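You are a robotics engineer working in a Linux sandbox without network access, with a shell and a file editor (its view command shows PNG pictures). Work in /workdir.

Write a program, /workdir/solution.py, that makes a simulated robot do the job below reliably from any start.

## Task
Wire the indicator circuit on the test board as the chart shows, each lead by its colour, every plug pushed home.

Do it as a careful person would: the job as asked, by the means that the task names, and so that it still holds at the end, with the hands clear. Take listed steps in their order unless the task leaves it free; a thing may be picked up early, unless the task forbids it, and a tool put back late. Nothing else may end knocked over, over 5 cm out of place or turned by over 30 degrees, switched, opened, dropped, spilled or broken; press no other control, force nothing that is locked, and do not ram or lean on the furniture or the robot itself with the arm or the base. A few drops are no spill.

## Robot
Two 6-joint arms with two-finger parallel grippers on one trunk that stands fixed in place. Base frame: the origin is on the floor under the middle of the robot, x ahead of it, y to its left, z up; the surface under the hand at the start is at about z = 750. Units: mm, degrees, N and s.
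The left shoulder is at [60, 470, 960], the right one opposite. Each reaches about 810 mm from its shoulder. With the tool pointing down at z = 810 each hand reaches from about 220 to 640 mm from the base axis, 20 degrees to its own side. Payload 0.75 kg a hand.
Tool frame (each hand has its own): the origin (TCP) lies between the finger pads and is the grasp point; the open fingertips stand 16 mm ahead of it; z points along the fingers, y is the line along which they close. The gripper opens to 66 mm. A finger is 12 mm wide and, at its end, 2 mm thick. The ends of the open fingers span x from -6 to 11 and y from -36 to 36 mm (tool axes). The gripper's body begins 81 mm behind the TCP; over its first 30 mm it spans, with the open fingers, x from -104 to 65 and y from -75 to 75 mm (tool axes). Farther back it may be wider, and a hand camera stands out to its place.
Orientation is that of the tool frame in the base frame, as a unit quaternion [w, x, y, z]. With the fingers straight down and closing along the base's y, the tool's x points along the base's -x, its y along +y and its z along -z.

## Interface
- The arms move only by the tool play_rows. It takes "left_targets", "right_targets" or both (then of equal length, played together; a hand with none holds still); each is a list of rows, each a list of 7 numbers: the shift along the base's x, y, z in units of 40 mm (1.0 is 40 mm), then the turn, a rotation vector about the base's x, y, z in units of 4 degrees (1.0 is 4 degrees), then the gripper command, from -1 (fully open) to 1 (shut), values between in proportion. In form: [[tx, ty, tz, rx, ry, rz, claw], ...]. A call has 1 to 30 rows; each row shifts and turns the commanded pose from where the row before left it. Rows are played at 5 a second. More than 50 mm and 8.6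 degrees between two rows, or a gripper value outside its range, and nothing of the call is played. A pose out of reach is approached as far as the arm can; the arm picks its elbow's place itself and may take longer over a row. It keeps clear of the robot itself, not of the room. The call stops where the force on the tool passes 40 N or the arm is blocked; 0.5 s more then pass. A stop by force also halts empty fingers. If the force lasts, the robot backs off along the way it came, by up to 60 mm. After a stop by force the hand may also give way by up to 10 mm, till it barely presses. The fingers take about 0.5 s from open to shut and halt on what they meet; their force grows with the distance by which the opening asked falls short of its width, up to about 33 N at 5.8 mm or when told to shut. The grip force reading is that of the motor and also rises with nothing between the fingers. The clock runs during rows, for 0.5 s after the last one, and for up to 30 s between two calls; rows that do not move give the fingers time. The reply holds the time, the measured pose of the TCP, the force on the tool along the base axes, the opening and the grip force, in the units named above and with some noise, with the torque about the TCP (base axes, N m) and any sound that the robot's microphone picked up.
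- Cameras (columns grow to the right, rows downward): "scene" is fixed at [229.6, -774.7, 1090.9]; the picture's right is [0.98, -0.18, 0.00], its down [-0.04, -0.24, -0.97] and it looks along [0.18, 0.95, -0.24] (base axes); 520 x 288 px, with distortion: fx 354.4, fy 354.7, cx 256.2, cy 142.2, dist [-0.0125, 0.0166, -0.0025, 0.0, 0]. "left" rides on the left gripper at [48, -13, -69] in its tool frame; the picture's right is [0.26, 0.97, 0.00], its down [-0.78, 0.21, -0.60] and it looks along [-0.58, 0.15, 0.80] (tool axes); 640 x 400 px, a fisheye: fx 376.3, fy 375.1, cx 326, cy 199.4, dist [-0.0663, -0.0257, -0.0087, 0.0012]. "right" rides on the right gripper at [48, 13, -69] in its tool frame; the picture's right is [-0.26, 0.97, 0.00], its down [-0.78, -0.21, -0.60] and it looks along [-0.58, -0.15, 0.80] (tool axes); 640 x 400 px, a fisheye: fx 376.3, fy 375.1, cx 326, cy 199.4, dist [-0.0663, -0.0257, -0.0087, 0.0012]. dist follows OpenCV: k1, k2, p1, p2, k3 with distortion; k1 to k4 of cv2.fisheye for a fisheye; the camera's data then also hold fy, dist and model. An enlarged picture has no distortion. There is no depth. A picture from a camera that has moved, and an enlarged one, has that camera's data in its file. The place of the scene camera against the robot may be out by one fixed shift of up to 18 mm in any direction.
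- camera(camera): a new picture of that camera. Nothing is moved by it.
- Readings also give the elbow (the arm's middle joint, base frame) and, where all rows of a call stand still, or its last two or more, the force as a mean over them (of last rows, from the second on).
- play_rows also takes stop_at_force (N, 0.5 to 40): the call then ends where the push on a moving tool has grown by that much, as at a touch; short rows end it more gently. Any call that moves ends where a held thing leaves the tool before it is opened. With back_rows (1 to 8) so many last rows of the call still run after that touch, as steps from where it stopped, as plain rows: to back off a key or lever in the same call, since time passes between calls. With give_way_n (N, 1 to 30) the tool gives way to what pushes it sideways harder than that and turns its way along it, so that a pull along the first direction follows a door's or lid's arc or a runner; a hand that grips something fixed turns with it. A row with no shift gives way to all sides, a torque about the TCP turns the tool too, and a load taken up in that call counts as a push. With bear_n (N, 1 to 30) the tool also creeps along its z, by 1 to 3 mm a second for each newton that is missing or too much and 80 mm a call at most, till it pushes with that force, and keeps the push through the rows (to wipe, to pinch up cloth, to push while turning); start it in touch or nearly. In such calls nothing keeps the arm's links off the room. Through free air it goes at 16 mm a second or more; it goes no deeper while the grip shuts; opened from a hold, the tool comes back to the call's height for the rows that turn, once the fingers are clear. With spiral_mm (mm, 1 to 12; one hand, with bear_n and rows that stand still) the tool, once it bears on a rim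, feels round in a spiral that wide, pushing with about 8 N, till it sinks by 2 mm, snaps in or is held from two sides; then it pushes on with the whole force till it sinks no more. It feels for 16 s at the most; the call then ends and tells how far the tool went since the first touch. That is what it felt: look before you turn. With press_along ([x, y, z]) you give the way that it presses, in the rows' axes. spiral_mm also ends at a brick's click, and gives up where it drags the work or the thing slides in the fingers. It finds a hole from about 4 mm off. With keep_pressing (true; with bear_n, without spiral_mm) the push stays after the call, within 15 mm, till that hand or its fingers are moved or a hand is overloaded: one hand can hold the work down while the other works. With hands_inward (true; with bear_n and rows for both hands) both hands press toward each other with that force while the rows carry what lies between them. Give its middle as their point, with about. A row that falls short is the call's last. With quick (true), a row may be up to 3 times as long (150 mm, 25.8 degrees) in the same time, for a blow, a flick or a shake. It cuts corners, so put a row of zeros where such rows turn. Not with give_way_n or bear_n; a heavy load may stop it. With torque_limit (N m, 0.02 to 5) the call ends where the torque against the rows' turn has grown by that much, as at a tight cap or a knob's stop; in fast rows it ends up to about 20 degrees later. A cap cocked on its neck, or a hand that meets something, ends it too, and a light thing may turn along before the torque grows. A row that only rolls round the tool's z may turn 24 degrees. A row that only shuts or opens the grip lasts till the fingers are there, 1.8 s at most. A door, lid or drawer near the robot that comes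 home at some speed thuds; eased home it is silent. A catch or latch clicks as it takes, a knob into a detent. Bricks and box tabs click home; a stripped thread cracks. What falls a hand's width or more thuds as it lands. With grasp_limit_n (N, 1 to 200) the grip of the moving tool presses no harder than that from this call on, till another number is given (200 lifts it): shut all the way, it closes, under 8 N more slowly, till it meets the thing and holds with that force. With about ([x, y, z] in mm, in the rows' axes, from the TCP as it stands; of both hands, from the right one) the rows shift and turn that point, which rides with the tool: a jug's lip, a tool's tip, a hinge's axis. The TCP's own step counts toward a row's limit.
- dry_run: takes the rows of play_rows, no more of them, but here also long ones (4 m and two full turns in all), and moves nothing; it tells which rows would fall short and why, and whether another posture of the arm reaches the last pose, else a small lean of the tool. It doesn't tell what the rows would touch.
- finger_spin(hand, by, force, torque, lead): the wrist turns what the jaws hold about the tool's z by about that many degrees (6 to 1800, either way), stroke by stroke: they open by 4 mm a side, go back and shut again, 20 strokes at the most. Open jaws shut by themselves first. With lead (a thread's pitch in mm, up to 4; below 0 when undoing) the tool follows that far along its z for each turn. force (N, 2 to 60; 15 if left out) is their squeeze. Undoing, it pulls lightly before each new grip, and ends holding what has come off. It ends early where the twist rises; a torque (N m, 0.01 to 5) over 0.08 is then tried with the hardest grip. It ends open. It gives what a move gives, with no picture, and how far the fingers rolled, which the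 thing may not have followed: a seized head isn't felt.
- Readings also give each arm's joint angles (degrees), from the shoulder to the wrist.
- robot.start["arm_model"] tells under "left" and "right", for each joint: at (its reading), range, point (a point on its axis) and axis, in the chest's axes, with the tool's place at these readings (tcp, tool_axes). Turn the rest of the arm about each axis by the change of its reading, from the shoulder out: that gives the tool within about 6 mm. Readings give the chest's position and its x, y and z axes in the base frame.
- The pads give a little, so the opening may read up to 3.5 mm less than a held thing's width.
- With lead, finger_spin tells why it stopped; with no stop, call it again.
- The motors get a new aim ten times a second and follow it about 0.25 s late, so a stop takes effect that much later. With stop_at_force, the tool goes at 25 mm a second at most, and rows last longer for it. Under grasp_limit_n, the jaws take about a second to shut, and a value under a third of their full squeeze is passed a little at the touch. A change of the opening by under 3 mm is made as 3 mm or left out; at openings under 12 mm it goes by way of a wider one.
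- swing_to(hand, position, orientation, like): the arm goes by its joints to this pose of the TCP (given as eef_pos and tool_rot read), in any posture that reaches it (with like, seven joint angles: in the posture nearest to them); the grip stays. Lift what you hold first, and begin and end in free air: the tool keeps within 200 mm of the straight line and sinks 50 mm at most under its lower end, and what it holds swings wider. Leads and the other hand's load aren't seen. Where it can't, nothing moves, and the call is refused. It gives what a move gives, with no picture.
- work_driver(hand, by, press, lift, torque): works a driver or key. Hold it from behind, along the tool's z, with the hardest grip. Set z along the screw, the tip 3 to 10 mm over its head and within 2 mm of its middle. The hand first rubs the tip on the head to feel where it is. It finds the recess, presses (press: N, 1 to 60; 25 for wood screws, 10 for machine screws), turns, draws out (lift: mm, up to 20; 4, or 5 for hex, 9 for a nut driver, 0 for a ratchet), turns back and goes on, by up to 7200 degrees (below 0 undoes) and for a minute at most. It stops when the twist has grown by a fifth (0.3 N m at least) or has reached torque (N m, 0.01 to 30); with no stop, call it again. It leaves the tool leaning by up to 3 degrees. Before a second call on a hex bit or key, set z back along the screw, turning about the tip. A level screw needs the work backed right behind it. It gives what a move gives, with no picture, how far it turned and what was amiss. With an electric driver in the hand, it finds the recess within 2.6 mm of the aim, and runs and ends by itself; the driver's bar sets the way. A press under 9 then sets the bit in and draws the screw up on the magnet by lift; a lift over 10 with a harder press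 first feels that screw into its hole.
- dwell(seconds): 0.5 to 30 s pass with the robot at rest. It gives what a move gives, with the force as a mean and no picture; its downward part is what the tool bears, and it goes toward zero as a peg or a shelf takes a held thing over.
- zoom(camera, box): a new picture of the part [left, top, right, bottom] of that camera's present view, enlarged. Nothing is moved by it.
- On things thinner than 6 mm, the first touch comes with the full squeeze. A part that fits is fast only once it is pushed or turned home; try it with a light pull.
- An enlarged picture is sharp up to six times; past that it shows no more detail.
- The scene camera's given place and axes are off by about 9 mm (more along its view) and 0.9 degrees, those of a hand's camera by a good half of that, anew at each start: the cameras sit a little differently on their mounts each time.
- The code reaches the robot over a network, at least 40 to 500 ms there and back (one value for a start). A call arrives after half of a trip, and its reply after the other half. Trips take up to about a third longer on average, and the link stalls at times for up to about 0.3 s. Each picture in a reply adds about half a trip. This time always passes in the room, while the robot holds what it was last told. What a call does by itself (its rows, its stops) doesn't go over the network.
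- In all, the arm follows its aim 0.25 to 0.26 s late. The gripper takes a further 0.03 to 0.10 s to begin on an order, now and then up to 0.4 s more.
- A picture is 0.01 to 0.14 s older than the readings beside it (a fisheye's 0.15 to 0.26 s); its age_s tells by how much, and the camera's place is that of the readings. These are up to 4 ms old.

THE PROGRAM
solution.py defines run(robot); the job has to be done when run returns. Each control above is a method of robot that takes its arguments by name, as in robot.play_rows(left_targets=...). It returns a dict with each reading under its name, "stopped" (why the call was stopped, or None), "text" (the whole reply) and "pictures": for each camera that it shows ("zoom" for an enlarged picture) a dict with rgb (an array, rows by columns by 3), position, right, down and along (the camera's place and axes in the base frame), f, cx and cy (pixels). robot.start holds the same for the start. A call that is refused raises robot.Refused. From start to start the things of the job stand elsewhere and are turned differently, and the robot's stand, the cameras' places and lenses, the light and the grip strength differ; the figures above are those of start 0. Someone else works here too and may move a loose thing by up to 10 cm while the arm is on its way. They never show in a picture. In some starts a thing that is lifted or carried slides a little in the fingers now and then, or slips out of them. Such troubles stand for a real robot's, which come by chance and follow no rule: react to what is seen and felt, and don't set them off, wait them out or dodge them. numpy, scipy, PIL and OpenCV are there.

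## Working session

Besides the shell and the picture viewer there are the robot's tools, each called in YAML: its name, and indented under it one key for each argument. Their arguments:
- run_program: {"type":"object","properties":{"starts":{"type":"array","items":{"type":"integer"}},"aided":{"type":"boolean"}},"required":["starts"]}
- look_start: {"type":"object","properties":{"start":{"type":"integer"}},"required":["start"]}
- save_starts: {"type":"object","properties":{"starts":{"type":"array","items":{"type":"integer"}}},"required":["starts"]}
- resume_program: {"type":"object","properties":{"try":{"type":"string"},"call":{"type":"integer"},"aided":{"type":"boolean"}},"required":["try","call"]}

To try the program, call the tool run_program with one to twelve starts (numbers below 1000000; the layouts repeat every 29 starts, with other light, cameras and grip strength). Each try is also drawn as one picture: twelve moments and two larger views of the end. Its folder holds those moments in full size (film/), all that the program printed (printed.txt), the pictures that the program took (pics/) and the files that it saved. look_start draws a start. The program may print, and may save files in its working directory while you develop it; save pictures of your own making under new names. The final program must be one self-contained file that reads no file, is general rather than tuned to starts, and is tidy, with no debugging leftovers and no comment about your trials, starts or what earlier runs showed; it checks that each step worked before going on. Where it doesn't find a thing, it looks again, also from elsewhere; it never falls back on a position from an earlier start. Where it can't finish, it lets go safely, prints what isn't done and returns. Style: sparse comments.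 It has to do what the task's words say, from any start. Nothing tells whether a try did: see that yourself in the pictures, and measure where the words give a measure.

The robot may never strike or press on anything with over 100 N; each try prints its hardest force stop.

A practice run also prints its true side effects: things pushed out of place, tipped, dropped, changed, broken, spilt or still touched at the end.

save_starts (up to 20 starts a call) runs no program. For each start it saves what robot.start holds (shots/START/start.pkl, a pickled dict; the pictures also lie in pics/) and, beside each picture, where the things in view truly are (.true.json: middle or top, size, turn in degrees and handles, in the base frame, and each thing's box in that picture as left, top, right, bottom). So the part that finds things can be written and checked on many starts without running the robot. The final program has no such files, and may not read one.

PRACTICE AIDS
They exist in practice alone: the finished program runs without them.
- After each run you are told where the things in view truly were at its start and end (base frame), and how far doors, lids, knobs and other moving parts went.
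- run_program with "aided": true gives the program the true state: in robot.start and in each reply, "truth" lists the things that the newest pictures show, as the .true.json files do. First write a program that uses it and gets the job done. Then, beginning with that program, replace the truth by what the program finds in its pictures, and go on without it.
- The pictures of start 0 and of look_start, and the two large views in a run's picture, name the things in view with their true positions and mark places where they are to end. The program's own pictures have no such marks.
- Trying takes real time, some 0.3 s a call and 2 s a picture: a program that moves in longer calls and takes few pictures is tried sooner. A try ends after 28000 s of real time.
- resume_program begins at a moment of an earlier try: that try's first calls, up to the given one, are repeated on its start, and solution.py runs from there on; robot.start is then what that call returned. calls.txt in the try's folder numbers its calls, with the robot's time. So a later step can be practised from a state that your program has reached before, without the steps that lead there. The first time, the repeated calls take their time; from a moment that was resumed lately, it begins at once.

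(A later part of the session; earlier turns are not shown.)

run_program:
  starts: [203,209,212,215,216,227,228,230,204,207,219,224]
  aided: false

```text
start 203: the program ran to its end; ended at 994 s after 541 calls; force stops 0; side effects: none; picture: runs/048_start203/film.png
truly, at the start (base frame, mm): red lead middle [376.0, -19.0, 753.0]; red plug middle [369.0, 161.0, 756.0], turned 7.0 degrees; red plug middle [354.0, -197.0, 756.0], turned -10.0 degrees; yellow lead middle [274.0, -49.0, 753.0]; yellow plug middle [256.0, 130.0, 756.0], turned 8.0 degrees; yellow plug middle [262.0, -228.0, 756.0], turned -7.0 degrees; blue lead middle [423.0, 84.0, 753.0]; blue plug middle [377.0, 258.0, 756.0], turned 17.0 degrees; blue plug middle [440.0, -95.0, 756.0], turned 2.0 degrees; green lead middle [337.0, 10.0, 753.0]; green plug middle [336.0, 190.0, 756.0], turned 4.0 degrees; green plug middle [308.0, -167.0, 756.0], turned -11.0 degrees
truly, at the end (base frame, mm): red lead middle [525.0, 53.0, 885.0]; red plug middle [523.0, 162.0, 804.0], turned 60.0 degrees; red plug middle [523.0, -62.0, 804.0], turned 14.0 degrees; yellow lead middle [512.0, -124.0, 895.0]; yellow plug middle [523.0, -110.0, 804.0], turned 73.0 degrees; yellow plug middle [523.0, -174.0, 804.0], turned 19.0 degrees; blue lead middle [543.0, -80.0, 858.0]; blue plug middle [523.0, 50.0, 804.0], turned -16.0 degrees; blue plug middle [523.0, -222.0, 804.0], turned 75.0 degrees; green lead middle [518.0, 74.0, 895.0]; green plug middle [523.0, 114.0, 804.0], turned 36.0 degrees; green plug middle [523.0, 2.0, 804.0], turned 13.0 degrees

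start 209: the program ran to its end; ended at 1450 s after 834 calls; force stops 0; side effects: none; picture: runs/048_start209/film.png
truly, at the start (base frame, mm): red lead middle [420.0, 60.0, 753.0]; red plug middle [411.0, 239.0, 756.0], turned 3.0 degrees; red plug middle [384.0, -109.0, 757.0], turned 136.0 degrees; yellow lead middle [296.0, -63.0, 753.0]; yellow plug middle [280.0, 116.0, 756.0], turned 8.0 degrees; yellow plug middle [283.0, -242.0, 756.0], turned -8.0 degrees; blue lead middle [425.0, -54.0, 756.0]; blue plug middle [427.0, 124.0, 756.0], turned -2.0 degrees; blue plug middle [384.0, -227.0, 756.0], turned -10.0 degrees; green lead middle [348.0, -64.0, 753.0]; green plug middle [332.0, 114.0, 756.0], turned 10.0 degrees; green plug middle [335.0, -243.0, 756.0], turned -7.0 degrees
truly, at the end (base frame, mm): red lead middle [532.0, 43.0, 882.0]; red plug middle [523.0, 162.0, 804.0], turned 178.0 degrees; red plug middle [523.0, -62.0, 804.0], turned 92.0 degrees; yellow lead middle [531.0, -168.0, 891.0]; yellow plug middle [523.0, -110.0, 804.0], turned 2.0 degrees; yellow plug middle [523.0, -174.0, 804.0], turned -32.0 degrees; blue lead middle [524.0, -87.0, 861.0]; blue plug middle [523.0, -222.0, 804.0], turned 163.0 degrees; blue plug middle [523.0, 50.0, 804.0], turned -175.0 degrees; green lead middle [530.0, 78.0, 894.0]; green plug middle [523.0, 114.0, 804.0], turned 12.0 degrees; green plug middle [523.0, 2.0, 804.0], turned 2.0 degrees
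truly, parts that move: rear wheel turns from 0 (shut) to 360 (open) degrees: 0 at the start, 0 to 0 on the way, 0 at the end

start 212: the program ran to its end; ended at 789 s after 487 calls; force stops 0; side effects: none; picture: runs/048_start212/film.png
truly, at the start (base frame, mm): red lead middle [373.0, 47.0, 753.0]; red plug middle [327.0, 221.0, 756.0], turned 19.0 degrees; red plug middle [390.0, -131.0, 756.0], turned 3.0 degrees; yellow lead middle [280.0, 2.0, 753.0]; yellow plug middle [272.0, 182.0, 756.0], turned 5.0 degrees; yellow plug middle [259.0, -176.0, 756.0], turned -10.0 degrees; blue lead middle [400.0, -79.0, 753.0]; blue plug middle [405.0, 100.0, 756.0], turned 1.0 degrees; blue plug middle [366.0, -255.0, 756.0], turned -15.0 degrees; green lead middle [336.0, -38.0, 753.0]; green plug middle [319.0, 141.0, 756.0], turned 10.0 degrees; green plug middle [324.0, -217.0, 756.0], turned -6.0 degrees
truly, at the end (base frame, mm): red lead middle [524.0, 58.0, 884.0]; red plug middle [523.0, 162.0, 804.0], turned 39.0 degrees; red plug middle [523.0, -62.0, 804.0], turned 15.0 degrees; yellow lead middle [513.0, -164.0, 893.0]; yellow plug middle [523.0, -110.0, 804.0], turned 18.0 degrees; yellow plug middle [523.0, -174.0, 804.0], turned -33.0 degrees; blue lead middle [528.0, -87.0, 868.0]; blue plug middle [523.0, 50.0, 804.0], turned 14.0 degrees; blue plug middle [523.0, -222.0, 804.0], turned -54.0 degrees; green lead middle [518.0, 79.0, 894.0]; green plug middle [523.0, 114.0, 804.0], turned 16.0 degrees; green plug middle [523.0, 2.0, 804.0], turned 14.0 degrees

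start 215: the program ran to its end; ended at 847 s after 487 calls; force stops 1, the hardest at 40 N; side effects: none; picture: runs/048_start215/film.png
truly, at the start (base frame, mm): red lead middle [400.0, 21.0, 753.0]; red plug middle [383.0, 200.0, 756.0], turned 10.0 degrees; red plug middle [388.0, -158.0, 756.0], turned -6.0 degrees; yellow lead middle [275.0, -63.0, 753.0]; yellow plug middle [266.0, 116.0, 756.0], turned 5.0 degrees; yellow plug middle [254.0, -241.0, 756.0], turned -10.0 degrees; blue lead middle [457.0, -29.0, 753.0]; blue plug middle [438.0, 150.0, 756.0], turned 8.0 degrees; blue plug middle [446.0, -208.0, 756.0], turned -7.0 degrees; green lead middle [319.0, -77.0, 753.0]; green plug middle [315.0, 102.0, 756.0], turned 5.0 degrees; green plug middle [293.0, -255.0, 756.0], turned -10.0 degrees
truly, at the end (base frame, mm): red lead middle [527.0, 58.0, 884.0]; red plug middle [523.0, 162.0, 804.0], turned 49.0 degrees; red plug middle [523.0, -62.0, 804.0], turned 16.0 degrees; yellow lead middle [483.0, -117.0, 857.0]; yellow plug middle [523.0, -174.0, 804.0], turned 86.0 degrees; yellow plug middle [523.0, -110.0, 804.0], turned 8.0 degrees; blue lead middle [529.0, -87.0, 869.0]; blue plug middle [523.0, 50.0, 804.0], turned -15.0 degrees; blue plug middle [523.0, -222.0, 804.0], turned -52.0 degrees; green lead middle [522.0, 78.0, 894.0]; green plug middle [523.0, 114.0, 804.0], turned 8.0 degrees; green plug middle [523.0, 2.0, 804.0], turned 14.0 degrees

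start 216: the program ran to its end; ended at 754 s after 451 calls; force stops 0; side effects: none; picture: runs/048_start216/film.png
truly, at the start (base frame, mm): red lead middle [385.0, 19.0, 753.0]; red plug middle [386.0, 198.0, 756.0], turned 4.0 degrees; red plug middle [355.0, -158.0, 756.0], turned -12.0 degrees; yellow lead middle [291.0, 43.0, 753.0]; yellow plug middle [298.0, 221.0, 756.0], turned 4.0 degrees; yellow plug middle [290.0, -137.0, 756.0], turned -7.0 degrees; blue lead middle [458.0, 64.0, 753.0]; blue plug middle [466.0, 244.0, 756.0], turned -1.0 degrees; blue plug middle [428.0, -112.0, 756.0], turned -13.0 degrees; green lead middle [315.0, -44.0, 753.0]; green plug middle [318.0, 135.0, 756.0], turned 3.0 degrees; green plug middle [282.0, -221.0, 756.0], turned -13.0 degrees
truly, at the end (base frame, mm): red lead middle [523.0, 54.0, 885.0]; red plug middle [523.0, 162.0, 804.0], turned 72.0 degrees; red plug middle [523.0, -62.0, 804.0], turned 3.0 degrees; yellow lead middle [538.0, -114.0, 893.0]; yellow plug middle [523.0, -110.0, 804.0], turned 90.0 degrees; yellow plug middle [523.0, -174.0, 804.0], turned 10.0 degrees; blue lead middle [539.0, -83.0, 864.0]; blue plug middle [523.0, 50.0, 804.0], turned -17.0 degrees; blue plug middle [523.0, -222.0, 804.0], turned 39.0 degrees; green lead middle [522.0, 88.0, 887.0]; green plug middle [523.0, 114.0, 804.0], turned 16.0 degrees; green plug middle [523.0, 2.0, 804.0], turned 14.0 degrees
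truly, parts that move: rear wheel turns from 0 (shut) to 360 (open) degrees: 0 at the start, 0 to 0 on the way, 0 at the end

start 227: the program ran to its end; ended at 900 s after 561 calls; force stops 0; side effects: none; picture: runs/048_start227/film.png
truly, at the start (base frame, mm): red lead middle [377.0, -163.0, 753.0]; red plug middle [361.0, 16.0, 756.0], turned 11.0 degrees; red plug middle [363.0, -342.0, 756.0], turned -7.0 degrees; yellow lead middle [294.0, -131.0, 753.0]; yellow plug middle [285.0, 49.0, 756.0], turned 6.0 degrees; yellow plug middle [274.0, -309.0, 756.0], turned -10.0 degrees; blue lead middle [463.0, -115.0, 753.0]; blue plug middle [454.0, 63.0, 756.0], turned 9.0 degrees; blue plug middle [475.0, -295.0, 756.0], turned -3.0 degrees; green lead middle [340.0, -92.0, 754.0]; green plug middle [366.0, 87.0, 756.0], turned -7.0 degrees; green plug middle [316.0, -267.0, 756.0], turned -14.0 degrees
truly, at the end (base frame, mm): red lead middle [516.0, -44.0, 884.0]; red plug middle [523.0, 62.0, 804.0], turned 58.0 degrees; red plug middle [523.0, -162.0, 804.0], turned 14.0 degrees; yellow lead middle [526.0, -267.0, 892.0]; yellow plug middle [523.0, -210.0, 804.0], turned 6.0 degrees; yellow plug middle [523.0, -274.0, 804.0], turned -31.0 degrees; blue lead middle [530.0, -185.0, 866.0]; blue plug middle [523.0, -50.0, 804.0], turned 16.0 degrees; blue plug middle [523.0, -322.0, 804.0], turned -82.0 degrees; green lead middle [527.0, -46.0, 903.0]; green plug middle [523.0, 14.0, 804.0], turned 159.0 degrees; green plug middle [523.0, -98.0, 804.0], turned 15.0 degrees; rear wheel middle [646.0, 529.0, 1072.0], turned to 0.0 degrees (shut 0.0, open 360.0)
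truly, parts that move: rear wheel turns from 0 (shut) to 360 (open) degrees: 0 at the start, 0 to 0 on the way, 0 at the end

start 228: the program ran to its end; ended at 966 s after 596 calls; force stops 0; side effects: none; picture: runs/048_start228/film.png
truly, at the start (base frame, mm): red lead middle [447.0, -50.0, 753.0]; red plug middle [456.0, 129.0, 756.0], turned 2.0 degrees; red plug middle [449.0, -229.0, 756.0], turned -6.0 degrees; yellow lead middle [293.0, 13.0, 753.0]; yellow plug middle [264.0, 191.0, 756.0], turned 12.0 degrees; yellow plug middle [293.0, -166.0, 756.0], turned -4.0 degrees; blue lead middle [426.0, 58.0, 753.0]; blue plug middle [362.0, 226.0, 756.0], turned 24.0 degrees; blue plug middle [462.0, -118.0, 756.0], turned 2.0 degrees; green lead middle [369.0, -51.0, 753.0]; green plug middle [349.0, 127.0, 756.0], turned 11.0 degrees; green plug middle [360.0, -231.0, 756.0], turned -5.0 degrees
truly, at the end (base frame, mm): red lead middle [539.0, 51.0, 880.0]; red plug middle [523.0, 162.0, 804.0], turned 179.0 degrees; red plug middle [523.0, -62.0, 804.0], turned 2.0 degrees; yellow lead middle [525.0, -165.0, 893.0]; yellow plug middle [523.0, -110.0, 804.0], turned 3.0 degrees; yellow plug middle [523.0, -174.0, 804.0], turned -44.0 degrees; blue lead middle [529.0, -84.0, 869.0]; blue plug middle [523.0, 50.0, 804.0], turned 37.0 degrees; blue plug middle [523.0, -222.0, 804.0], turned 5.0 degrees; green lead middle [523.0, 86.0, 892.0]; green plug middle [523.0, 114.0, 804.0], turned 0.0 degrees; green plug middle [523.0, 2.0, 804.0], turned 16.0 degrees

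start 230: the program ran to its end; ended at 1131 s after 603 calls; force stops 0; side effects: none; picture: runs/048_start230/film.png
truly, at the start (base frame, mm): red lead middle [465.0, 68.0, 753.0]; red plug middle [476.0, 251.0, 756.0], turned 2.0 degrees; red plug middle [454.0, -106.0, 756.0], turned -6.0 degrees; yellow lead middle [318.0, 60.0, 754.0]; yellow plug middle [262.0, 232.0, 756.0], turned -177.0 degrees; yellow plug middle [364.0, -114.0, 756.0], turned -162.0 degrees; blue lead middle [399.0, 147.0, 753.0]; blue plug middle [342.0, 318.0, 756.0], turned 21.0 degrees; blue plug middle [427.0, -30.0, 756.0], turned 4.0 degrees; green lead middle [324.0, 66.0, 753.0]; green plug middle [318.0, 244.0, 756.0], turned 14.0 degrees; green plug middle [310.0, -113.0, 756.0], turned -3.0 degrees
truly, at the end (base frame, mm): red lead middle [536.0, 145.0, 879.0]; red plug middle [523.0, 262.0, 804.0], turned 44.0 degrees; red plug middle [523.0, 38.0, 804.0], turned 0.0 degrees; yellow lead middle [515.0, -19.0, 893.0]; yellow plug middle [523.0, -10.0, 804.0], turned 47.0 degrees; yellow plug middle [523.0, -74.0, 804.0], turned 15.0 degrees; blue lead middle [530.0, 16.0, 863.0]; blue plug middle [523.0, 150.0, 804.0], turned -7.0 degrees; blue plug middle [523.0, -122.0, 804.0], turned 22.0 degrees; green lead middle [523.0, 178.0, 895.0]; green plug middle [523.0, 214.0, 804.0], turned 31.0 degrees; green plug middle [523.0, 102.0, 804.0], turned -9.0 degrees

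start 204: the program ran to its end; ended at 1020 s after 528 calls; force stops 0; side effects: none; picture: runs/048_start204/film.png
truly, at the start (base frame, mm): red lead middle [390.0, 57.0, 753.0]; red plug middle [377.0, 237.0, 756.0], turned 11.0 degrees; red plug middle [373.0, -121.0, 756.0], turned -8.0 degrees; yellow lead middle [343.0, 133.0, 753.0]; yellow plug middle [368.0, 311.0, 756.0], turned -5.0 degrees; yellow plug middle [290.0, -39.0, 756.0], turned -22.0 degrees; blue lead middle [441.0, -25.0, 753.0]; blue plug middle [416.0, 153.0, 756.0], turned 11.0 degrees; blue plug middle [436.0, -204.0, 756.0], turned -6.0 degrees; green lead middle [331.0, -24.0, 754.0]; green plug middle [301.0, 154.0, 756.0], turned 5.0 degrees; green plug middle [289.0, -204.0, 756.0], turned -3.0 degrees
truly, at the end (base frame, mm): red lead middle [525.0, 107.0, 884.0]; red plug middle [523.0, 212.0, 804.0], turned 52.0 degrees; red plug middle [523.0, -12.0, 804.0], turned -10.0 degrees; yellow lead middle [508.0, -88.0, 896.0]; yellow plug middle [523.0, -60.0, 804.0], turned -19.0 degrees; yellow plug middle [523.0, -124.0, 804.0], turned -124.0 degrees; blue lead middle [527.0, -38.0, 867.0]; blue plug middle [523.0, 100.0, 804.0], turned -10.0 degrees; blue plug middle [523.0, -172.0, 804.0], turned -53.0 degrees; green lead middle [516.0, 157.0, 828.0]; green plug middle [523.0, 52.0, 804.0], turned -19.0 degrees; green plug middle [523.0, 164.0, 804.0], turned -18.0 degrees

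start 207: the program ran to its end; ended at 790 s after 470 calls; force stops 0; side effects: none; picture: runs/048_start207/film.png
truly, at the start (base frame, mm): red lead middle [401.0, -7.0, 753.0]; red plug middle [387.0, 172.0, 756.0], turned 9.0 degrees; red plug middle [386.0, -186.0, 756.0], turned -7.0 degrees; yellow lead middle [298.0, -75.0, 753.0]; yellow plug middle [288.0, 105.0, 756.0], turned 6.0 degrees; yellow plug middle [292.0, -253.0, 756.0], turned -5.0 degrees; blue lead middle [452.0, -73.0, 753.0]; blue plug middle [429.0, 105.0, 756.0], turned 10.0 degrees; blue plug middle [445.0, -252.0, 756.0], turned -6.0 degrees; green lead middle [323.0, 17.0, 753.0]; green plug middle [288.0, 193.0, 756.0], turned 16.0 degrees; green plug middle [329.0, -162.0, 756.0], turned 0.0 degrees
truly, at the end (base frame, mm): red lead middle [517.0, 53.0, 884.0]; red plug middle [523.0, 162.0, 804.0], turned 69.0 degrees; red plug middle [523.0, -62.0, 804.0], turned 5.0 degrees; yellow lead middle [526.0, -167.0, 892.0]; yellow plug middle [523.0, -110.0, 804.0], turned 12.0 degrees; yellow plug middle [523.0, -174.0, 804.0], turned -41.0 degrees; blue lead middle [527.0, -84.0, 868.0]; blue plug middle [523.0, 50.0, 804.0], turned 86.0 degrees; blue plug middle [523.0, -222.0, 804.0], turned 14.0 degrees; green lead middle [508.0, 104.0, 840.0]; green plug middle [523.0, 2.0, 804.0], turned 35.0 degrees; green plug middle [523.0, 114.0, 804.0], turned -18.0 degrees

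start 219: the program ran to its end; ended at 1048 s after 563 calls; force stops 0; side effects: none; picture: runs/048_start219/film.png
truly, at the start (base frame, mm): red lead middle [400.0, 87.0, 754.0]; red plug middle [360.0, 263.0, 756.0], turned 12.0 degrees; red plug middle [409.0, -92.0, 756.0], turned 6.0 degrees; yellow lead middle [301.0, 4.0, 753.0]; yellow plug middle [289.0, 184.0, 756.0], turned 6.0 degrees; yellow plug middle [283.0, -174.0, 756.0], turned -9.0 degrees; blue lead middle [458.0, 20.0, 753.0]; blue plug middle [446.0, 199.0, 756.0], turned 6.0 degrees; blue plug middle [447.0, -159.0, 756.0], turned -7.0 degrees; green lead middle [381.0, 11.0, 753.0]; green plug middle [417.0, 187.0, 757.0], turned -169.0 degrees; green plug middle [322.0, -160.0, 756.0], turned -45.0 degrees
truly, at the end (base frame, mm): red lead middle [543.0, 46.0, 851.0]; red plug middle [523.0, 162.0, 804.0], turned -38.0 degrees; red plug middle [523.0, -62.0, 804.0], turned -33.0 degrees; yellow lead middle [530.0, -160.0, 893.0]; yellow plug middle [523.0, -110.0, 804.0], turned 15.0 degrees; yellow plug middle [523.0, -174.0, 804.0], turned -29.0 degrees; blue lead middle [541.0, -84.0, 863.0]; blue plug middle [523.0, 50.0, 804.0], turned -15.0 degrees; blue plug middle [523.0, -222.0, 804.0], turned 22.0 degrees; green lead middle [542.0, 71.0, 892.0]; green plug middle [523.0, 114.0, 804.0], turned 17.0 degrees; green plug middle [523.0, 2.0, 804.0], turned 12.0 degrees
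truly, parts that move: rear wheel turns from 0 (shut) to 360 (open) degrees: 0 at the start, 0 to 0 on the way, 0 at the end

start 224: the program ran to its end; ended at 1244 s after 728 calls; force stops 0; side effects: none; picture: runs/048_start224/film.png
truly, at the start (base frame, mm): red lead middle [363.0, 49.0, 759.0]; red plug middle [375.0, 228.0, 756.0], turned 5.0 degrees; red plug middle [344.0, -129.0, 756.0], turned -15.0 degrees; yellow lead middle [296.0, -20.0, 753.0]; yellow plug middle [276.0, 159.0, 756.0], turned 9.0 degrees; yellow plug middle [286.0, -199.0, 756.0], turned -6.0 degrees; blue lead middle [441.0, 2.0, 753.0]; blue plug middle [441.0, 182.0, 756.0], turned 3.0 degrees; blue plug middle [412.0, -175.0, 756.0], turned -14.0 degrees; green lead middle [388.0, -59.0, 755.0]; green plug middle [375.0, 116.0, 756.0], turned -3.0 degrees; green plug middle [351.0, -230.0, 756.0], turned -14.0 degrees
truly, at the end (base frame, mm): red lead middle [534.0, 39.0, 879.0]; red plug middle [523.0, 162.0, 804.0], turned 178.0 degrees; red plug middle [523.0, -62.0, 804.0], turned 52.0 degrees; yellow lead middle [546.0, -166.0, 872.0]; yellow plug middle [523.0, -110.0, 804.0], turned 1.0 degrees; yellow plug middle [523.0, -174.0, 804.0], turned 36.0 degrees; blue lead middle [539.0, -88.0, 868.0]; blue plug middle [523.0, 50.0, 804.0], turned -14.0 degrees; blue plug middle [523.0, -222.0, 804.0], turned -8.0 degrees; green lead middle [513.0, 12.0, 841.0]; green plug middle [523.0, 114.0, 804.0], turned 142.0 degrees; green plug middle [523.0, 2.0, 804.0], turned -111.0 degrees
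```

View /workdir/runs/048_start215/film.png

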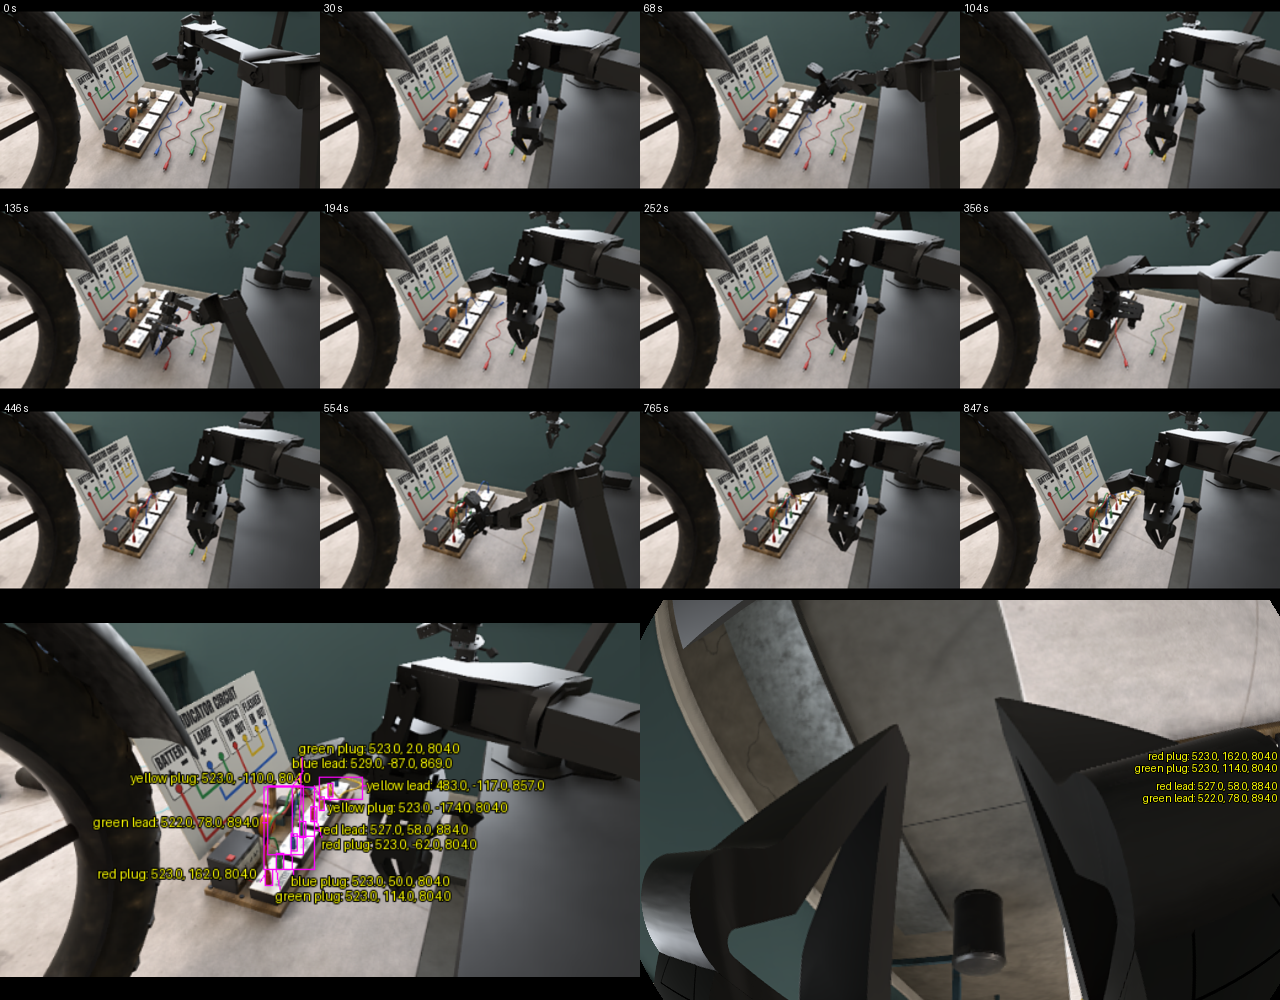

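```bash
cd /workdir && for d in runs/048_start*; do echo "== $d"; cat $d/printed.txt | cut -c1-200; done; grep -n -i 'force\|stop' runs/048_start215/calls.txt | head; ls runs/048_start215 runs/048_start215/film
```

```text
== runs/048_start203
== runs/048_start204
== runs/048_start207
== runs/048_start209
== runs/048_start212
== runs/048_start215
== runs/048_start216
== runs/048_start219
== runs/048_start224
== runs/048_start227
== runs/048_start228
== runs/048_start230
runs/048_start215:
calls.txt
film
film.png
pics
printed.txt
solution.py

runs/048_start215/film:
00_0s.png
01_30s.png
02_68s.png
03_104s.png
04_135s.png
05_194s.png
06_252s.png
07_356s.png
08_446s.png
09_554s.png
10_765s.png
11_847s.png
```

```bash
cd /workdir && sed -n 1,560p solution.py
```

```text
"""Wires the indicator circuit: reads the chart, then takes each lead's plugs one by one and pushes them home."""

from collections import namedtuple
from contextlib import suppress

import numpy as np
import cv2
from scipy.spatial.transform import Rotation

UP, STILL = np.array([0.0, 0.0, 1.0]), np.zeros(3)
TABLE = 750.0


# ---------------------------------------------------------------- geometry

def unit(v):
    v = np.asarray(v, float)
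    return v / np.maximum(np.linalg.norm(v, axis=-1, keepdims=True), 1e-12)


def turn(vector):
    return Rotation.from_rotvec(vector, degrees=True).as_matrix()


def turn_of(R):
    return Rotation.from_matrix(R).as_rotvec(degrees=True)


def rot_z(angle):
    c, s = np.cos(np.radians(angle)), np.sin(np.radians(angle))
    return np.array([[c, -s, 0], [s, c, 0], [0, 0, 1.0]])


def rot_y(angle):
    c, s = np.cos(np.radians(angle)), np.sin(np.radians(angle))
    return np.array([[c, 0, s], [0, 1.0, 0], [-s, 0, c]])


def frame(R=None, p=None):
    T = np.eye(4)
    if R is not None:
        T[:3, :3] = R
    if p is not None:
        T[:3, 3] = p
    return T


def inverse(T):
    return frame(T[:3, :3].T, -T[:3, :3].T @ T[:3, 3])


def apply(T, points):
    return np.asarray(points, float) @ T[:3, :3].T + T[:3, 3]


def shifted(T, by):
    return frame(T[:3, :3], T[:3, 3] + by)


def heading(v):
    return float(np.degrees(np.arctan2(v[1], v[0])))


def angle_between(a, b):
    return float(np.degrees(np.arccos(np.clip(unit(a) @ unit(b), -1, 1))))


def wrap(angle):
    return (angle + 180.0) % 360.0 - 180.0


def aligning(a, b):
    """The least rotation that takes direction a to direction b."""
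    return turn(unit(np.cross(a, b)) * angle_between(a, b))


def attitude(azimuth, lean, roll=0.0):
    """Tool orientation leaning from straight down toward an azimuth; roll 0 has the camera underneath."""
    return rot_z(azimuth) @ rot_y(180.0 - lean) @ rot_z(roll)


# ---------------------------------------------------------------- pictures

class View:
    """A picture with its lens, the camera's frame and a mask of what the fingers hide."""

    def __init__(self, picture):
        self.rgb = np.asarray(picture["rgb"])
        u, _, vt = np.linalg.svd(np.array([picture["right"], picture["down"], picture["along"]], float).T)
        self.pose = frame(u @ vt, picture["position"])
        self.focal = np.array([picture["f"], picture.get("fy", picture["f"])], float)
        self.centre = np.array([picture["cx"], picture["cy"]], float)
        self.model = picture.get("model")
        self.dist = np.array(picture.get("dist", np.zeros(5)), float)
        self.size = np.array(self.rgb.shape[1::-1])
        self.scale = self.focal[0] / 376
        self.hidden = np.zeros(self.rgb.shape[:2], np.float32)

    def project(self, points):
        x, y, z = np.moveaxis(np.asarray(points, float), -1, 0)
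        k = self.dist
        if self.model == "fisheye":
            r = np.maximum(np.hypot(x, y), 1e-9)
            t = np.arctan2(r, z)
            s = np.minimum(t, 1.15) ** 2
            gain = t * (1 + s * (k[0] + s * (k[1] + s * (k[2] + s * k[3])))) / r
            u, v = x * gain, y * gain
        else:
            u, v = x / np.maximum(z, 1e-3), y / np.maximum(z, 1e-3)
            if self.model is not None:
                s = np.minimum(u * u + v * v, 2.0)
                gain = 1 + s * (k[0] + s * (k[1] + s * k[4]))
                u, v = (u * gain + 2 * k[2] * u * v + k[3] * (s + 2 * u * u),
                        v * gain + k[2] * (s + 2 * v * v) + 2 * k[3] * u * v)
        return np.stack([u, v], -1) * self.focal + self.centre

    def rays(self, pixels):
        d = (np.asarray(pixels, float) - self.centre) / self.focal
        if self.model != "fisheye":
            return unit(np.concatenate([d, np.ones_like(d[..., :1])], -1))
        bent = np.maximum(np.linalg.norm(d, axis=-1, keepdims=True), 1e-9)
        t, k = bent, self.dist
        for _ in range(12):
            s = np.minimum(t, 1.15) ** 2
            t = bent / (1 + s * (k[0] + s * (k[1] + s * (k[2] + s * k[3]))))
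        return np.concatenate([d / bent * np.sin(t), np.cos(t)], -1)

    def inside(self, pixels, margin=2.0):
        return np.all((pixels >= margin) & (pixels <= self.size - 1 - margin), -1)

    def pixels(self, points):
        return self.project(apply(inverse(self.pose), points))

    def shows(self, pixels, margin=2.0):
        return self.inside(pixels, margin) & (sample(self.hidden, pixels) < 0.5)


def sample(image, pixels):
    grid = np.ascontiguousarray(pixels, np.float32).reshape(-1, pixels.shape[-2], 2)
    values = cv2.remap(image, grid, None, cv2.INTER_LINEAR, borderMode=cv2.BORDER_REPLICATE)
    return values.reshape(pixels.shape[:-1] + image.shape[2:])


def blur(image, sigma):
    return cv2.GaussianBlur(np.asarray(image, np.float32), (0, 0), sigma)


# ---------------------------------------------------------------- outline fitting

def outline_in(view, points, tangents, outward):
    """Pixels and outward picture normals of an outline given in the camera's frame."""
    px, ahead, out = view.project(np.stack([points, points + 0.05 * tangents, points + 0.05 * outward]))
    normal = unit((ahead - px)[:, ::-1] * [1, -1])
    normal *= np.where(np.sum(normal * (out - px), 1) < 0, -1.0, 1.0)[:, None]
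    return px, normal


def find_edges(image, px, normal, reach):
    """Offset along each normal of the likeliest edge, and its strength; in a grey image, brighter inside."""
    step = 0.5 if reach < 10 else 1.0
    span = 2 if reach < 20 else 3
    count = int(np.ceil(reach / step)) + 1
    s = np.arange(-count - span, count + span + 1) * step
    grid = px[:, None] + s[None, :, None] * normal[:, None]
    side = normal[:, None, ::-1] * [1, -1]
    profile = (sample(image, grid - side) + sample(image, grid) + sample(image, grid + side)) / 3
    drop = profile[:, :-2 * span] - profile[:, 2 * span:]
    if drop.ndim == 3:
        drop = np.linalg.norm(drop, axis=2)
    s = s[span:-span]
    left, mid, right = drop[:, :-2], drop[:, 1:-1], drop[:, 2:]
    merit = np.where((mid >= left) & (mid > right), mid * np.exp(-0.7 * (s[1:-1] / reach) ** 2), 0.0)
    best = merit.argmax(1)
    rows = np.arange(len(px))
    a, b, c = left[rows, best], mid[rows, best], right[rows, best]
    offset = s[1:-1][best] + step * np.clip(0.5 * (a - c) / np.minimum(a - 2 * b + c, -1e-6), -0.5, 0.5)
    return offset, np.where(merit[rows, best] > 0, b, 0.0)


class Trace:
    """One outline to be matched in one picture; shape(x) gives points, tangents, outward directions, weights."""

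    def __init__(self, view, image, shape, contrast, scale=1.0, hidden=None):
        self.view, self.image, self.shape = view, image, shape
        self.contrast, self.scale, self.hidden = contrast, scale, hidden

    def measure(self, x, reach):
        points, tangents, outward, weight = self.shape(x)
        self.px, self.normal = outline_in(self.view, points, tangents, outward)
        self.seen = weight * (self.view.inside(self.px, 3) & (points[:, 2] > 5))
        if self.hidden is not None:
            self.seen = self.seen * (sample(self.hidden, self.px[None])[0] < 0.5)
        self.offset, strength = find_edges(self.image, self.px, self.normal, max(reach * self.scale, 1.5))
        self.weight = self.seen * np.clip(1.5 * strength / self.contrast - 0.5, 0, 1)

    def moved(self, x):
        return np.sum((self.view.project(self.shape(x)[0]) - self.px) * self.normal, 1)

    def step(self, x, gap):
        """Mean drop of the image across the outline."""
        points, tangents, outward, weight = self.shape(x)
        px, normal = outline_in(self.view, points, tangents, outward)
        inner, outer = sample(self.image, np.stack([px - gap * self.scale * normal, px + gap * self.scale * normal]))
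        return float(np.mean(weight * self.view.inside(px) * np.clip((inner - outer) / self.contrast, -3, 3)))

    def matched(self, tolerance=1.2):
        return self.weight * (np.abs(self.offset) < tolerance * max(self.scale, 1.0))

    def share(self, tolerance=1.2):
        return float(self.matched(tolerance).sum() / max(self.seen.sum(), 1e-6))


def fit(traces, x, spread, reaches, prior=None):
    """Robust least squares of outlines on picture edges; x is held to the prior within spread."""
    x = np.array(x, float)
    prior = x.copy() if prior is None else np.asarray(prior, float)
    stiffness = np.diag(1.0 / np.square(spread))
    information = stiffness
    for reach in reaches:
        for trace in traces:
            trace.measure(x, reach)
        J = np.concatenate([np.stack([t.moved(x + 0.02 * e) for e in np.eye(len(x))], 1) / (0.02 * t.scale)
                            for t in traces])
        offset = np.concatenate([t.offset / t.scale for t in traces])
        weight = np.concatenate([t.weight for t in traces])
        change = np.zeros(len(x))
        for tolerance in np.maximum(reach * np.array([0.6, 0.4, 0.25, 0.18, 0.18]), 0.3):
            w = weight / (1 + ((offset - J @ change) / tolerance) ** 2) ** 2 / (1.5 * tolerance) ** 2
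            information = J.T @ (J * w[:, None]) + stiffness
            change = np.linalg.solve(information, J.T @ (w * offset) + stiffness @ (prior - x))
        x += change
    for trace in traces:
        trace.measure(x, 2.0)
    return x, information


def nudged(T, x, about=(0.0, 0.0, 0.0)):
    """Frame T shifted by x[:3] and turned by x[3:6] about one of its own points."""
    pivot = apply(T, about)
    R = turn(x[3:6])
    return frame(R @ T[:3, :3], R @ (T[:3, 3] - pivot) + pivot + x[:3])


# ---------------------------------------------------------------- the fingers in the hand camera

# Outline of the +y finger near its end in the tool frame, y counted from its pad.
FINGER_EDGE = np.array([[14.4, 15.9, -14], [8.6, 1.8, 16], [8.6, -0.2, 16], [-1.4, -0.2, 16], [-12.1, 3.0, -14]])
FINGER_ROOT = np.array([[26, 6.8, -45], [24, 22, -38], [25, 6.8, -56], [22, 27, -56], [-24, 6, -44], [-24, 25, -50]])


def finger_outline(width):
    points, tangents, outward = [], [], []
    for side in (1, -1):
        corners = (FINGER_EDGE + [0, width / 2, 0]) * [1, side, 1]
        for i, count, out in ((0, 16, (1, side, 0)), (2, 6, (0, -side, 0)), (3, 16, (0, -side, 0))):
            edge = corners[i + 1] - corners[i]
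            points.append(corners[i] + (np.arange(count)[:, None] + 0.5) / count * edge)
            tangents.append(np.tile(unit(edge), (count, 1)))
            outward.append(np.tile(out, (count, 1)))
    return [np.concatenate(part).astype(float) for part in (points, tangents, outward)]


def finger_mask(view, mount, width, sides=(1, -1), margin=4):
    """Where the fingers hide the scene; mount is the camera's frame in the tool frame."""
    mask = np.zeros(view.rgb.shape[:2], np.uint8)
    corners = np.concatenate([FINGER_EDGE, FINGER_ROOT]) + [0, width / 2, 0]
    share = np.linspace(0, 1, 5)[:, None, None, None]
    body = (share * corners[:, None] + (1 - share) * corners[None]).reshape(-1, 3)
    for side in sides:
        px = view.project(apply(inverse(mount), body * [1, side, 1]))
        cv2.fillConvexPoly(mask, cv2.convexHull(np.clip(px, -8000, 8000).astype(np.int32)), 1)
    size = 2 * int(margin * view.scale) + 1
    return cv2.dilate(mask, np.ones((size, size), np.uint8)).astype(np.float32)


def fit_mount(views, mount):
    """The camera's true frame in the tool frame, from the fingers' outlines in (view, opening) pairs,
    and for each view the share of each finger's outline that fits."""
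    traces = []
    for view, width in views:
        points, tangents, outward = finger_outline(width)

        def shape(x, points=points, tangents=tangents, outward=outward):
            T = nudged(inverse(mount), x)
            return apply(T, points), tangents @ T[:3, :3].T, outward @ T[:3, :3].T, np.ones(len(points))

        dark = -np.log(blur(view.rgb.max(2), 0.8) + 25)
        traces.append(Trace(view, dark, shape, 0.25, scale=view.scale))
    grid = np.stack(np.meshgrid(np.arange(-11, 11.1), np.arange(-11, 11.1), np.arange(-18, 18.1, 2)), -1).reshape(-1, 3)
    merit = np.zeros(len(grid))
    for trace in traces:
        points, tangents, outward, _ = (part[::2] for part in trace.shape(np.zeros(6)))
        normal = outline_in(trace.view, points, tangents, outward)[1] * 4 * trace.scale
        px = trace.view.project(points + grid[:, None])
        merit += np.clip(sample(trace.image, px - normal) - sample(trace.image, px + normal), -0.5, 0.5).mean(1)
    x, _ = fit(traces, np.r_[grid[merit.argmax()], STILL], [8, 8, 12, 0.5, 0.5, 0.5], [5, 4, 3, 2, 1.5])
    return inverse(nudged(inverse(mount), x)), np.array([trace.matched().reshape(2, -1).mean(1) for trace in traces])


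# ---------------------------------------------------------------- the test board

# Board frame: origin amid the row of sockets on the white tops, x toward the chart, y to the left.
TOP_WIDTH, TOP_DEPTH, TOP_PLATE, PITCH, PAIR, RING = 94.6, 56.6, 1.2, 112.0, 48.0, 6.6
SOCKET_HEIGHT = 793.0
MODULES = np.array([1.5, 0.5, -0.5, -1.5]) * PITCH
SOCKETS = np.array([[0.0, y + side * PAIR / 2, 0.0] for y in MODULES for side in (1, -1)])


def board_outline():
    points, outward, ring = [], [], []
    for y in MODULES:
        for normal, span, other, count in (((1, 0, 0), TOP_DEPTH, TOP_WIDTH, 22),
                                           ((0, 1, 0), TOP_WIDTH, TOP_DEPTH, 14)):
            for n in (np.array(normal, float), -np.array(normal, float)):
                along = np.linspace(-1, 1, count)[:, None] * (other / 2 - 3) * np.cross(UP, n)
                points.append([0, y, 0] + n * span / 2 + along)
                outward.append(np.tile(n, (count, 1)))
                ring += [-1] * count
    angles = np.linspace(0, 2 * np.pi, 24, endpoint=False)
    radial = np.stack([np.cos(angles), np.sin(angles), 0 * angles], 1)
    for index, socket in enumerate(SOCKETS):
        points.append(socket + RING * radial + 0.25 * UP)
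        outward.append(-radial)
        ring += [index] * len(angles)
    return np.concatenate(points), np.concatenate(outward), np.array(ring)


BOARD_POINTS, BOARD_OUTWARD, BOARD_RING = board_outline()


def board_shape(T, taken=()):
    """The white tops' rims and the free sockets' rings, for the board at T in the camera's frame."""
    near = np.sum((inverse(T)[:3, 3] - BOARD_POINTS) * BOARD_OUTWARD, 1) > 0
    points = BOARD_POINTS - np.outer(near & (BOARD_RING < 0), TOP_PLATE * UP)
    R = T[:3, :3]
    return apply(T, points), np.cross(UP, BOARD_OUTWARD) @ R.T, BOARD_OUTWARD @ R.T, 1.0 - np.isin(BOARD_RING, taken)


def board_pattern(yaw, cell):
    x, y = np.meshgrid(np.arange(-110, 110.1, cell), np.arange(-230, 230.1, cell), indexing="ij")
    u, v = (np.stack([x, y, 0 * x], -1) @ rot_z(yaw))[..., :2].transpose(2, 0, 1)
    v = np.abs(v[..., None] - MODULES).min(-1)
    depth = np.minimum(TOP_DEPTH / 2 - np.abs(u), TOP_WIDTH / 2 - v)
    ring = np.hypot(u, v - PAIR / 2)
    lettered = ((u < -10) & (v < 25) & (depth > 2)) | ((u > 10) & (np.abs(v - PAIR / 2) < 11))
    white = (depth > 0) & ~lettered & (ring > RING)
    dark = ((depth < 0) & (depth > -9)) * 1.0 + (ring < RING) * 3.0
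    return (white / white.sum() - dark / dark.sum()).astype(np.float32)


def board_candidates(view, guess, reach, yaws, heights, count):
    """Coarse matches of the board's pattern round a guess of its frame, best first."""
    cell = 2.0
    x, y = np.meshgrid(np.arange(-110 - reach[0], 110.1 + reach[0], cell),
                       np.arange(-230 - reach[1], 230.1 + reach[1], cell), indexing="ij")
    white = blur(view.rgb.min(2), 1.2 * view.scale)
    patterns = [board_pattern(yaw, cell) for yaw in yaws]
    found = []
    for z in heights:
        px = view.pixels(apply(guess, np.stack([x, y, z + 0 * x], -1)))
        seen = view.shows(px)
        if seen.sum() < 200:
            continue
        plan = sample(white, px)
        level = np.percentile(plan[seen], 90)
        plan = (np.clip((plan / (level + 1) - 0.6) / 0.25, -1, 1) * seen).astype(np.float32)
        for yaw, pattern in zip(yaws, patterns):
            merit = cv2.matchTemplate(plan, pattern, cv2.TM_CCORR)
            for i, j in np.argwhere(merit == cv2.dilate(merit, np.ones((15, 15)))):
                found.append((merit[i, j], i * cell - reach[0], j * cell - reach[1], z, yaw))
    chosen = []
    for _, *place, yaw in sorted(found, reverse=True):
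        if all(np.hypot(place[0] - other[0], place[1] - other[1]) > 12 for other, _ in chosen):
            chosen.append((place, yaw))
        if len(chosen) == count:
            break
    return [guess @ frame(rot_z(yaw), place) for place, yaw in chosen]


class Sighting:
    """The board's frame in the camera's, fitted to views from one place; taken sockets show no ring."""

    def __init__(self, views, guess, spread, reaches, taken=()):
        T = inverse(views[0].pose) @ guess
        self.pivot = SOCKETS[unit(apply(T, SOCKETS))[:, 2].argmax()]
        self.traces = []
        for view in views:
            white = blur(view.rgb.min(2), 0.7)
            self.traces.append(Trace(view, white, lambda x: board_shape(nudged(T, x, self.pivot), taken),
                                     0.15 * np.percentile(white, 95), scale=view.scale, hidden=view.hidden))
        x, self.information = fit(self.traces, np.zeros(6), np.repeat(spread, 3), reaches)
        self.frame = nudged(T, x, self.pivot)
        self.matched = sum(trace.matched().sum() for trace in self.traces)
        self.expected = sum(trace.seen.sum() for trace in self.traces)
        self.merit = self.matched - 0.45 * self.expected
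        self.sound = self.matched > 45 and self.merit > 0


# ---------------------------------------------------------------- the plugs

COLOURS = ("red", "yellow", "green", "blue")
RADIUS, PIN_RADIUS, GRIP_WIDTH = 6.04, 1.66, 11.0
# Along the plug's axis from the middle of its barrel, the pin ahead.
TAIL, BACK, FACE, TIP = -23.3, -13.15, 13.0, 26.85


def balanced(view):
    """The picture with its colour cast taken out."""
    rgb = blur(view.rgb, 0.7)
    few = rgb[::4, ::4].reshape(-1, 3)
    top = few.max(1)
    pale = few[(few.min(1) > 0.6 * top) & (top > 0.5 * np.percentile(top, 95)) & (top < 250)]
    if len(pale) < 100:
        return rgb
    cast = np.median(pale / pale.mean(1, keepdims=True), 0)
    return rgb / cast.astype(np.float32)


def tint(rgb, colour):
    """How strongly each pixel shows a lead's colour, in grey levels."""
    r, g, b = np.moveaxis(rgb, -1, 0)
    if colour == "red":
        value = r - np.maximum(g, b) - 1.5 * np.maximum(g - b, 0)
    elif colour == "yellow":
        value = np.minimum(r, g) - b - np.maximum(np.maximum(r - g, 0.9 * g - r), 0)
    elif colour == "green":
        value = g - 0.5 * (np.maximum(r, b) + r) - 2 * np.maximum(b - 0.85 * g, 0)
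    else:
        value = b - 0.5 * (np.maximum(r, g) + r) - 2 * np.maximum(g - 0.8 * b, 0)
    return np.maximum(value, 0).astype(np.float32)


def colour_mask(rgb, colour, share=0.2):
    value = tint(rgb, colour)
    return ((value > share * rgb.max(-1)) & (value > 12)).astype(np.uint8)


def disc(size):
    return cv2.getStructuringElement(cv2.MORPH_ELLIPSE, (int(size) | 1, int(size) | 1))


def other_leads(rgb, colour, margin):
    """Where leads of the other colours show."""
    others = np.max([colour_mask(rgb, other, 0.3) for other in COLOURS if other != colour], 0)
    return cv2.dilate(cv2.morphologyEx(others, cv2.MORPH_OPEN, disc(2)), disc(2 * margin))


def whole_mask(rgb, colour, crossing, mm):
    """What has a colour, with highlights and crossing leads bridged; mm is a millimetre in pixels."""
    mask = colour_mask(rgb, colour)
    mask |= colour_mask(rgb, colour, 0.1) & cv2.dilate(mask, disc(12 * mm)) & (rgb.max(-1) > 190)
    bridged = cv2.morphologyEx(mask, cv2.MORPH_CLOSE, disc(11 * mm)) & crossing
    return cv2.morphologyEx(mask | bridged, cv2.MORPH_CLOSE, disc(max(3 * mm, 3)))


class Plug:
    def __init__(self, centre, axis, quality=0.0):
        self.centre, self.axis, self.quality = np.asarray(centre, float), unit(axis), quality

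    def at(self, along):
        return self.centre + np.multiply.outer(along, self.axis)

    def moved(self, T):
        return Plug(apply(T, self.centre), T[:3, :3] @ self.axis, self.quality)

    def varied(self, basis, x):
        """Shifted by x[:3] and tipped by x[3:5] degrees toward the last two axes of a basis."""
        return Plug(self.centre + basis @ x[:3], self.axis + basis[:, 1:] @ np.radians(x[3:5]))

    def basis(self, up):
        aside = unit(np.cross(up, self.axis))
        return np.stack([self.axis, aside, np.cross(self.axis, aside)], 1)


class Silhouette:
    """Pieces of the outline of a plug that is given in the camera's frame."""

    def __init__(self, plug):
        self.plug = plug
        across = (plug.centre @ plug.axis) * plug.axis - plug.centre
        self.distance = np.linalg.norm(across)
        self.toward = across / self.distance
        self.aside = np.cross(plug.axis, self.toward)

    def flanks(self, along, radius, weight=1.0):
        along, radius, weight = (np.tile(v, 2) for v in np.broadcast_arrays(along, radius, weight))
        side = np.repeat([1.0, -1.0], len(along) // 2)[:, None]
        cos = np.minimum(radius[:, None] / self.distance, 0.99)
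        normal = cos * self.toward + side * np.sqrt(1 - cos ** 2) * self.aside
        return self.plug.at(along) + radius[:, None] * normal, np.tile(self.plug.axis, (len(side), 1)), normal, weight

    def rim(self, along, radius, across, weight=1.0):
        ahead = np.sign(along) * self.plug.axis
        u = np.concatenate([across, np.negative(across)])[:, None]
        depth = np.sqrt(1 - u ** 2) * np.sign(self.plug.at(along) @ ahead)
        points = self.plug.at(along) + radius * (u * self.aside + depth * self.toward)
        return points, np.tile(self.aside, (len(u), 1)), np.tile(ahead, (len(u), 1)), np.full(len(u), weight)

    def body(self, middle=1.0, front=1.0, back=1.0):
        along = np.linspace(-11.6, 12.1, 12)
        return joined(self.flanks(along, RADIUS, np.where(np.abs(along) < 9, middle, 1.0)),
                      self.rim(FACE, RADIUS, np.linspace(0.4, 0.8, 5), front),
                      self.rim(BACK, RADIUS, np.linspace(0.72, 0.84, 3), back),
                      self.flanks(np.linspace(-15.8, -22.3, 5), np.linspace(3.54, 2.8, 5)))

    def pin(self):
        return joined(self.flanks(np.linspace(16.5, 24.5, 8), PIN_RADIUS), self.rim(TIP - 0.2, 0.8, [0.15, 0.45], 2.0))


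def joined(*parts):
    return [np.concatenate(part) for part in zip(*parts)]


def fineness(view, plug):
    return float(np.clip(view.focal[0] / np.linalg.norm(plug.centre) / 3.0, 1.0, 4.0))


def fit_lying(view, value, hidden, guess, up):
    """Refines a loose plug, given in the camera's frame, on the tint of its colour."""
    basis = guess.basis(up)
    level = max(np.percentile(sample(value, view.project(guess.at(np.linspace(-12, 12, 25)))[None]), 70), 12.0)
    body = Trace(view, value, lambda x: Silhouette(guess.varied(basis, x)).body(), 0.2 * level,
                 scale=fineness(view, guess), hidden=hidden)
    reaches = np.array([6, 4, 2.5, 2]) * np.clip(view.focal[0] / np.linalg.norm(guess.centre) / 2, 1, [1.8, 1.5, 1, 1])
    plug = guess.varied(basis, fit([body], np.zeros(5), [8, 8, 8, 25, 10], reaches)[0])
    ends = sample(value, view.project(plug.at(np.array([[-16.0, -19, -22], [19, 22, 25]])))) > 0.4 * level
    plug.quality = body.matched(1.0).sum() / max(body.seen.sum(), 0.65 * len(body.seen))
    plug.quality *= 0.7 + 0.3 * (ends[0].mean() - ends[1].mean())
    return plug


def find_plugs(view, colour, likely):
    """The loose plugs of one colour in a picture, in the base frame, surest first."""
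    pose, rgb = view.pose, balanced(view)
    mm = view.focal[0] / max(pose[2, 3] - TABLE, 90)
    value, crossing = tint(rgb, colour), other_leads(rgb, colour, 1 + 0.4 * mm)
    mask = whole_mask(rgb, colour, crossing, mm) * (view.hidden < 0.5)
    depth, hidden = cv2.distanceTransform(mask, cv2.DIST_L2, 5), np.maximum(view.hidden, crossing)
    up = pose[2, :3]

    def on_table(px):
        rays = view.rays(px)
        return rays * np.clip((TABLE + RADIUS - pose[2, 3]) / np.minimum(rays @ up, -0.05), 60, 900)[..., None]

    found, done = [], np.zeros(mask.shape, bool)
    peaks = np.argwhere((depth >= cv2.dilate(depth, np.ones((7, 7)))) & (depth > 2.5))[:, ::-1]
    for u, v in sorted(peaks.tolist(), key=lambda p: -depth[p[1], p[0]]):
        if done[v, u]:
            continue
        point = on_table(np.array([u, v], float))
        nearer = RADIUS * view.focal[0] / np.linalg.norm(point) / depth[v, u]
        if not 0.45 < nearer < 1.8 or not likely(apply(pose, point * min(1.0, 1.1 * nearer))):
            continue
        labels = cv2.connectedComponents((depth > 0.72 * depth[v, u]).astype(np.uint8))[1]
        blob = labels == labels[v, u]
        done |= blob
        spots = on_table(np.argwhere(blob)[:, ::-1].astype(float))
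        if len(spots) < 5:
            continue
        middle = spots.mean(0)
```

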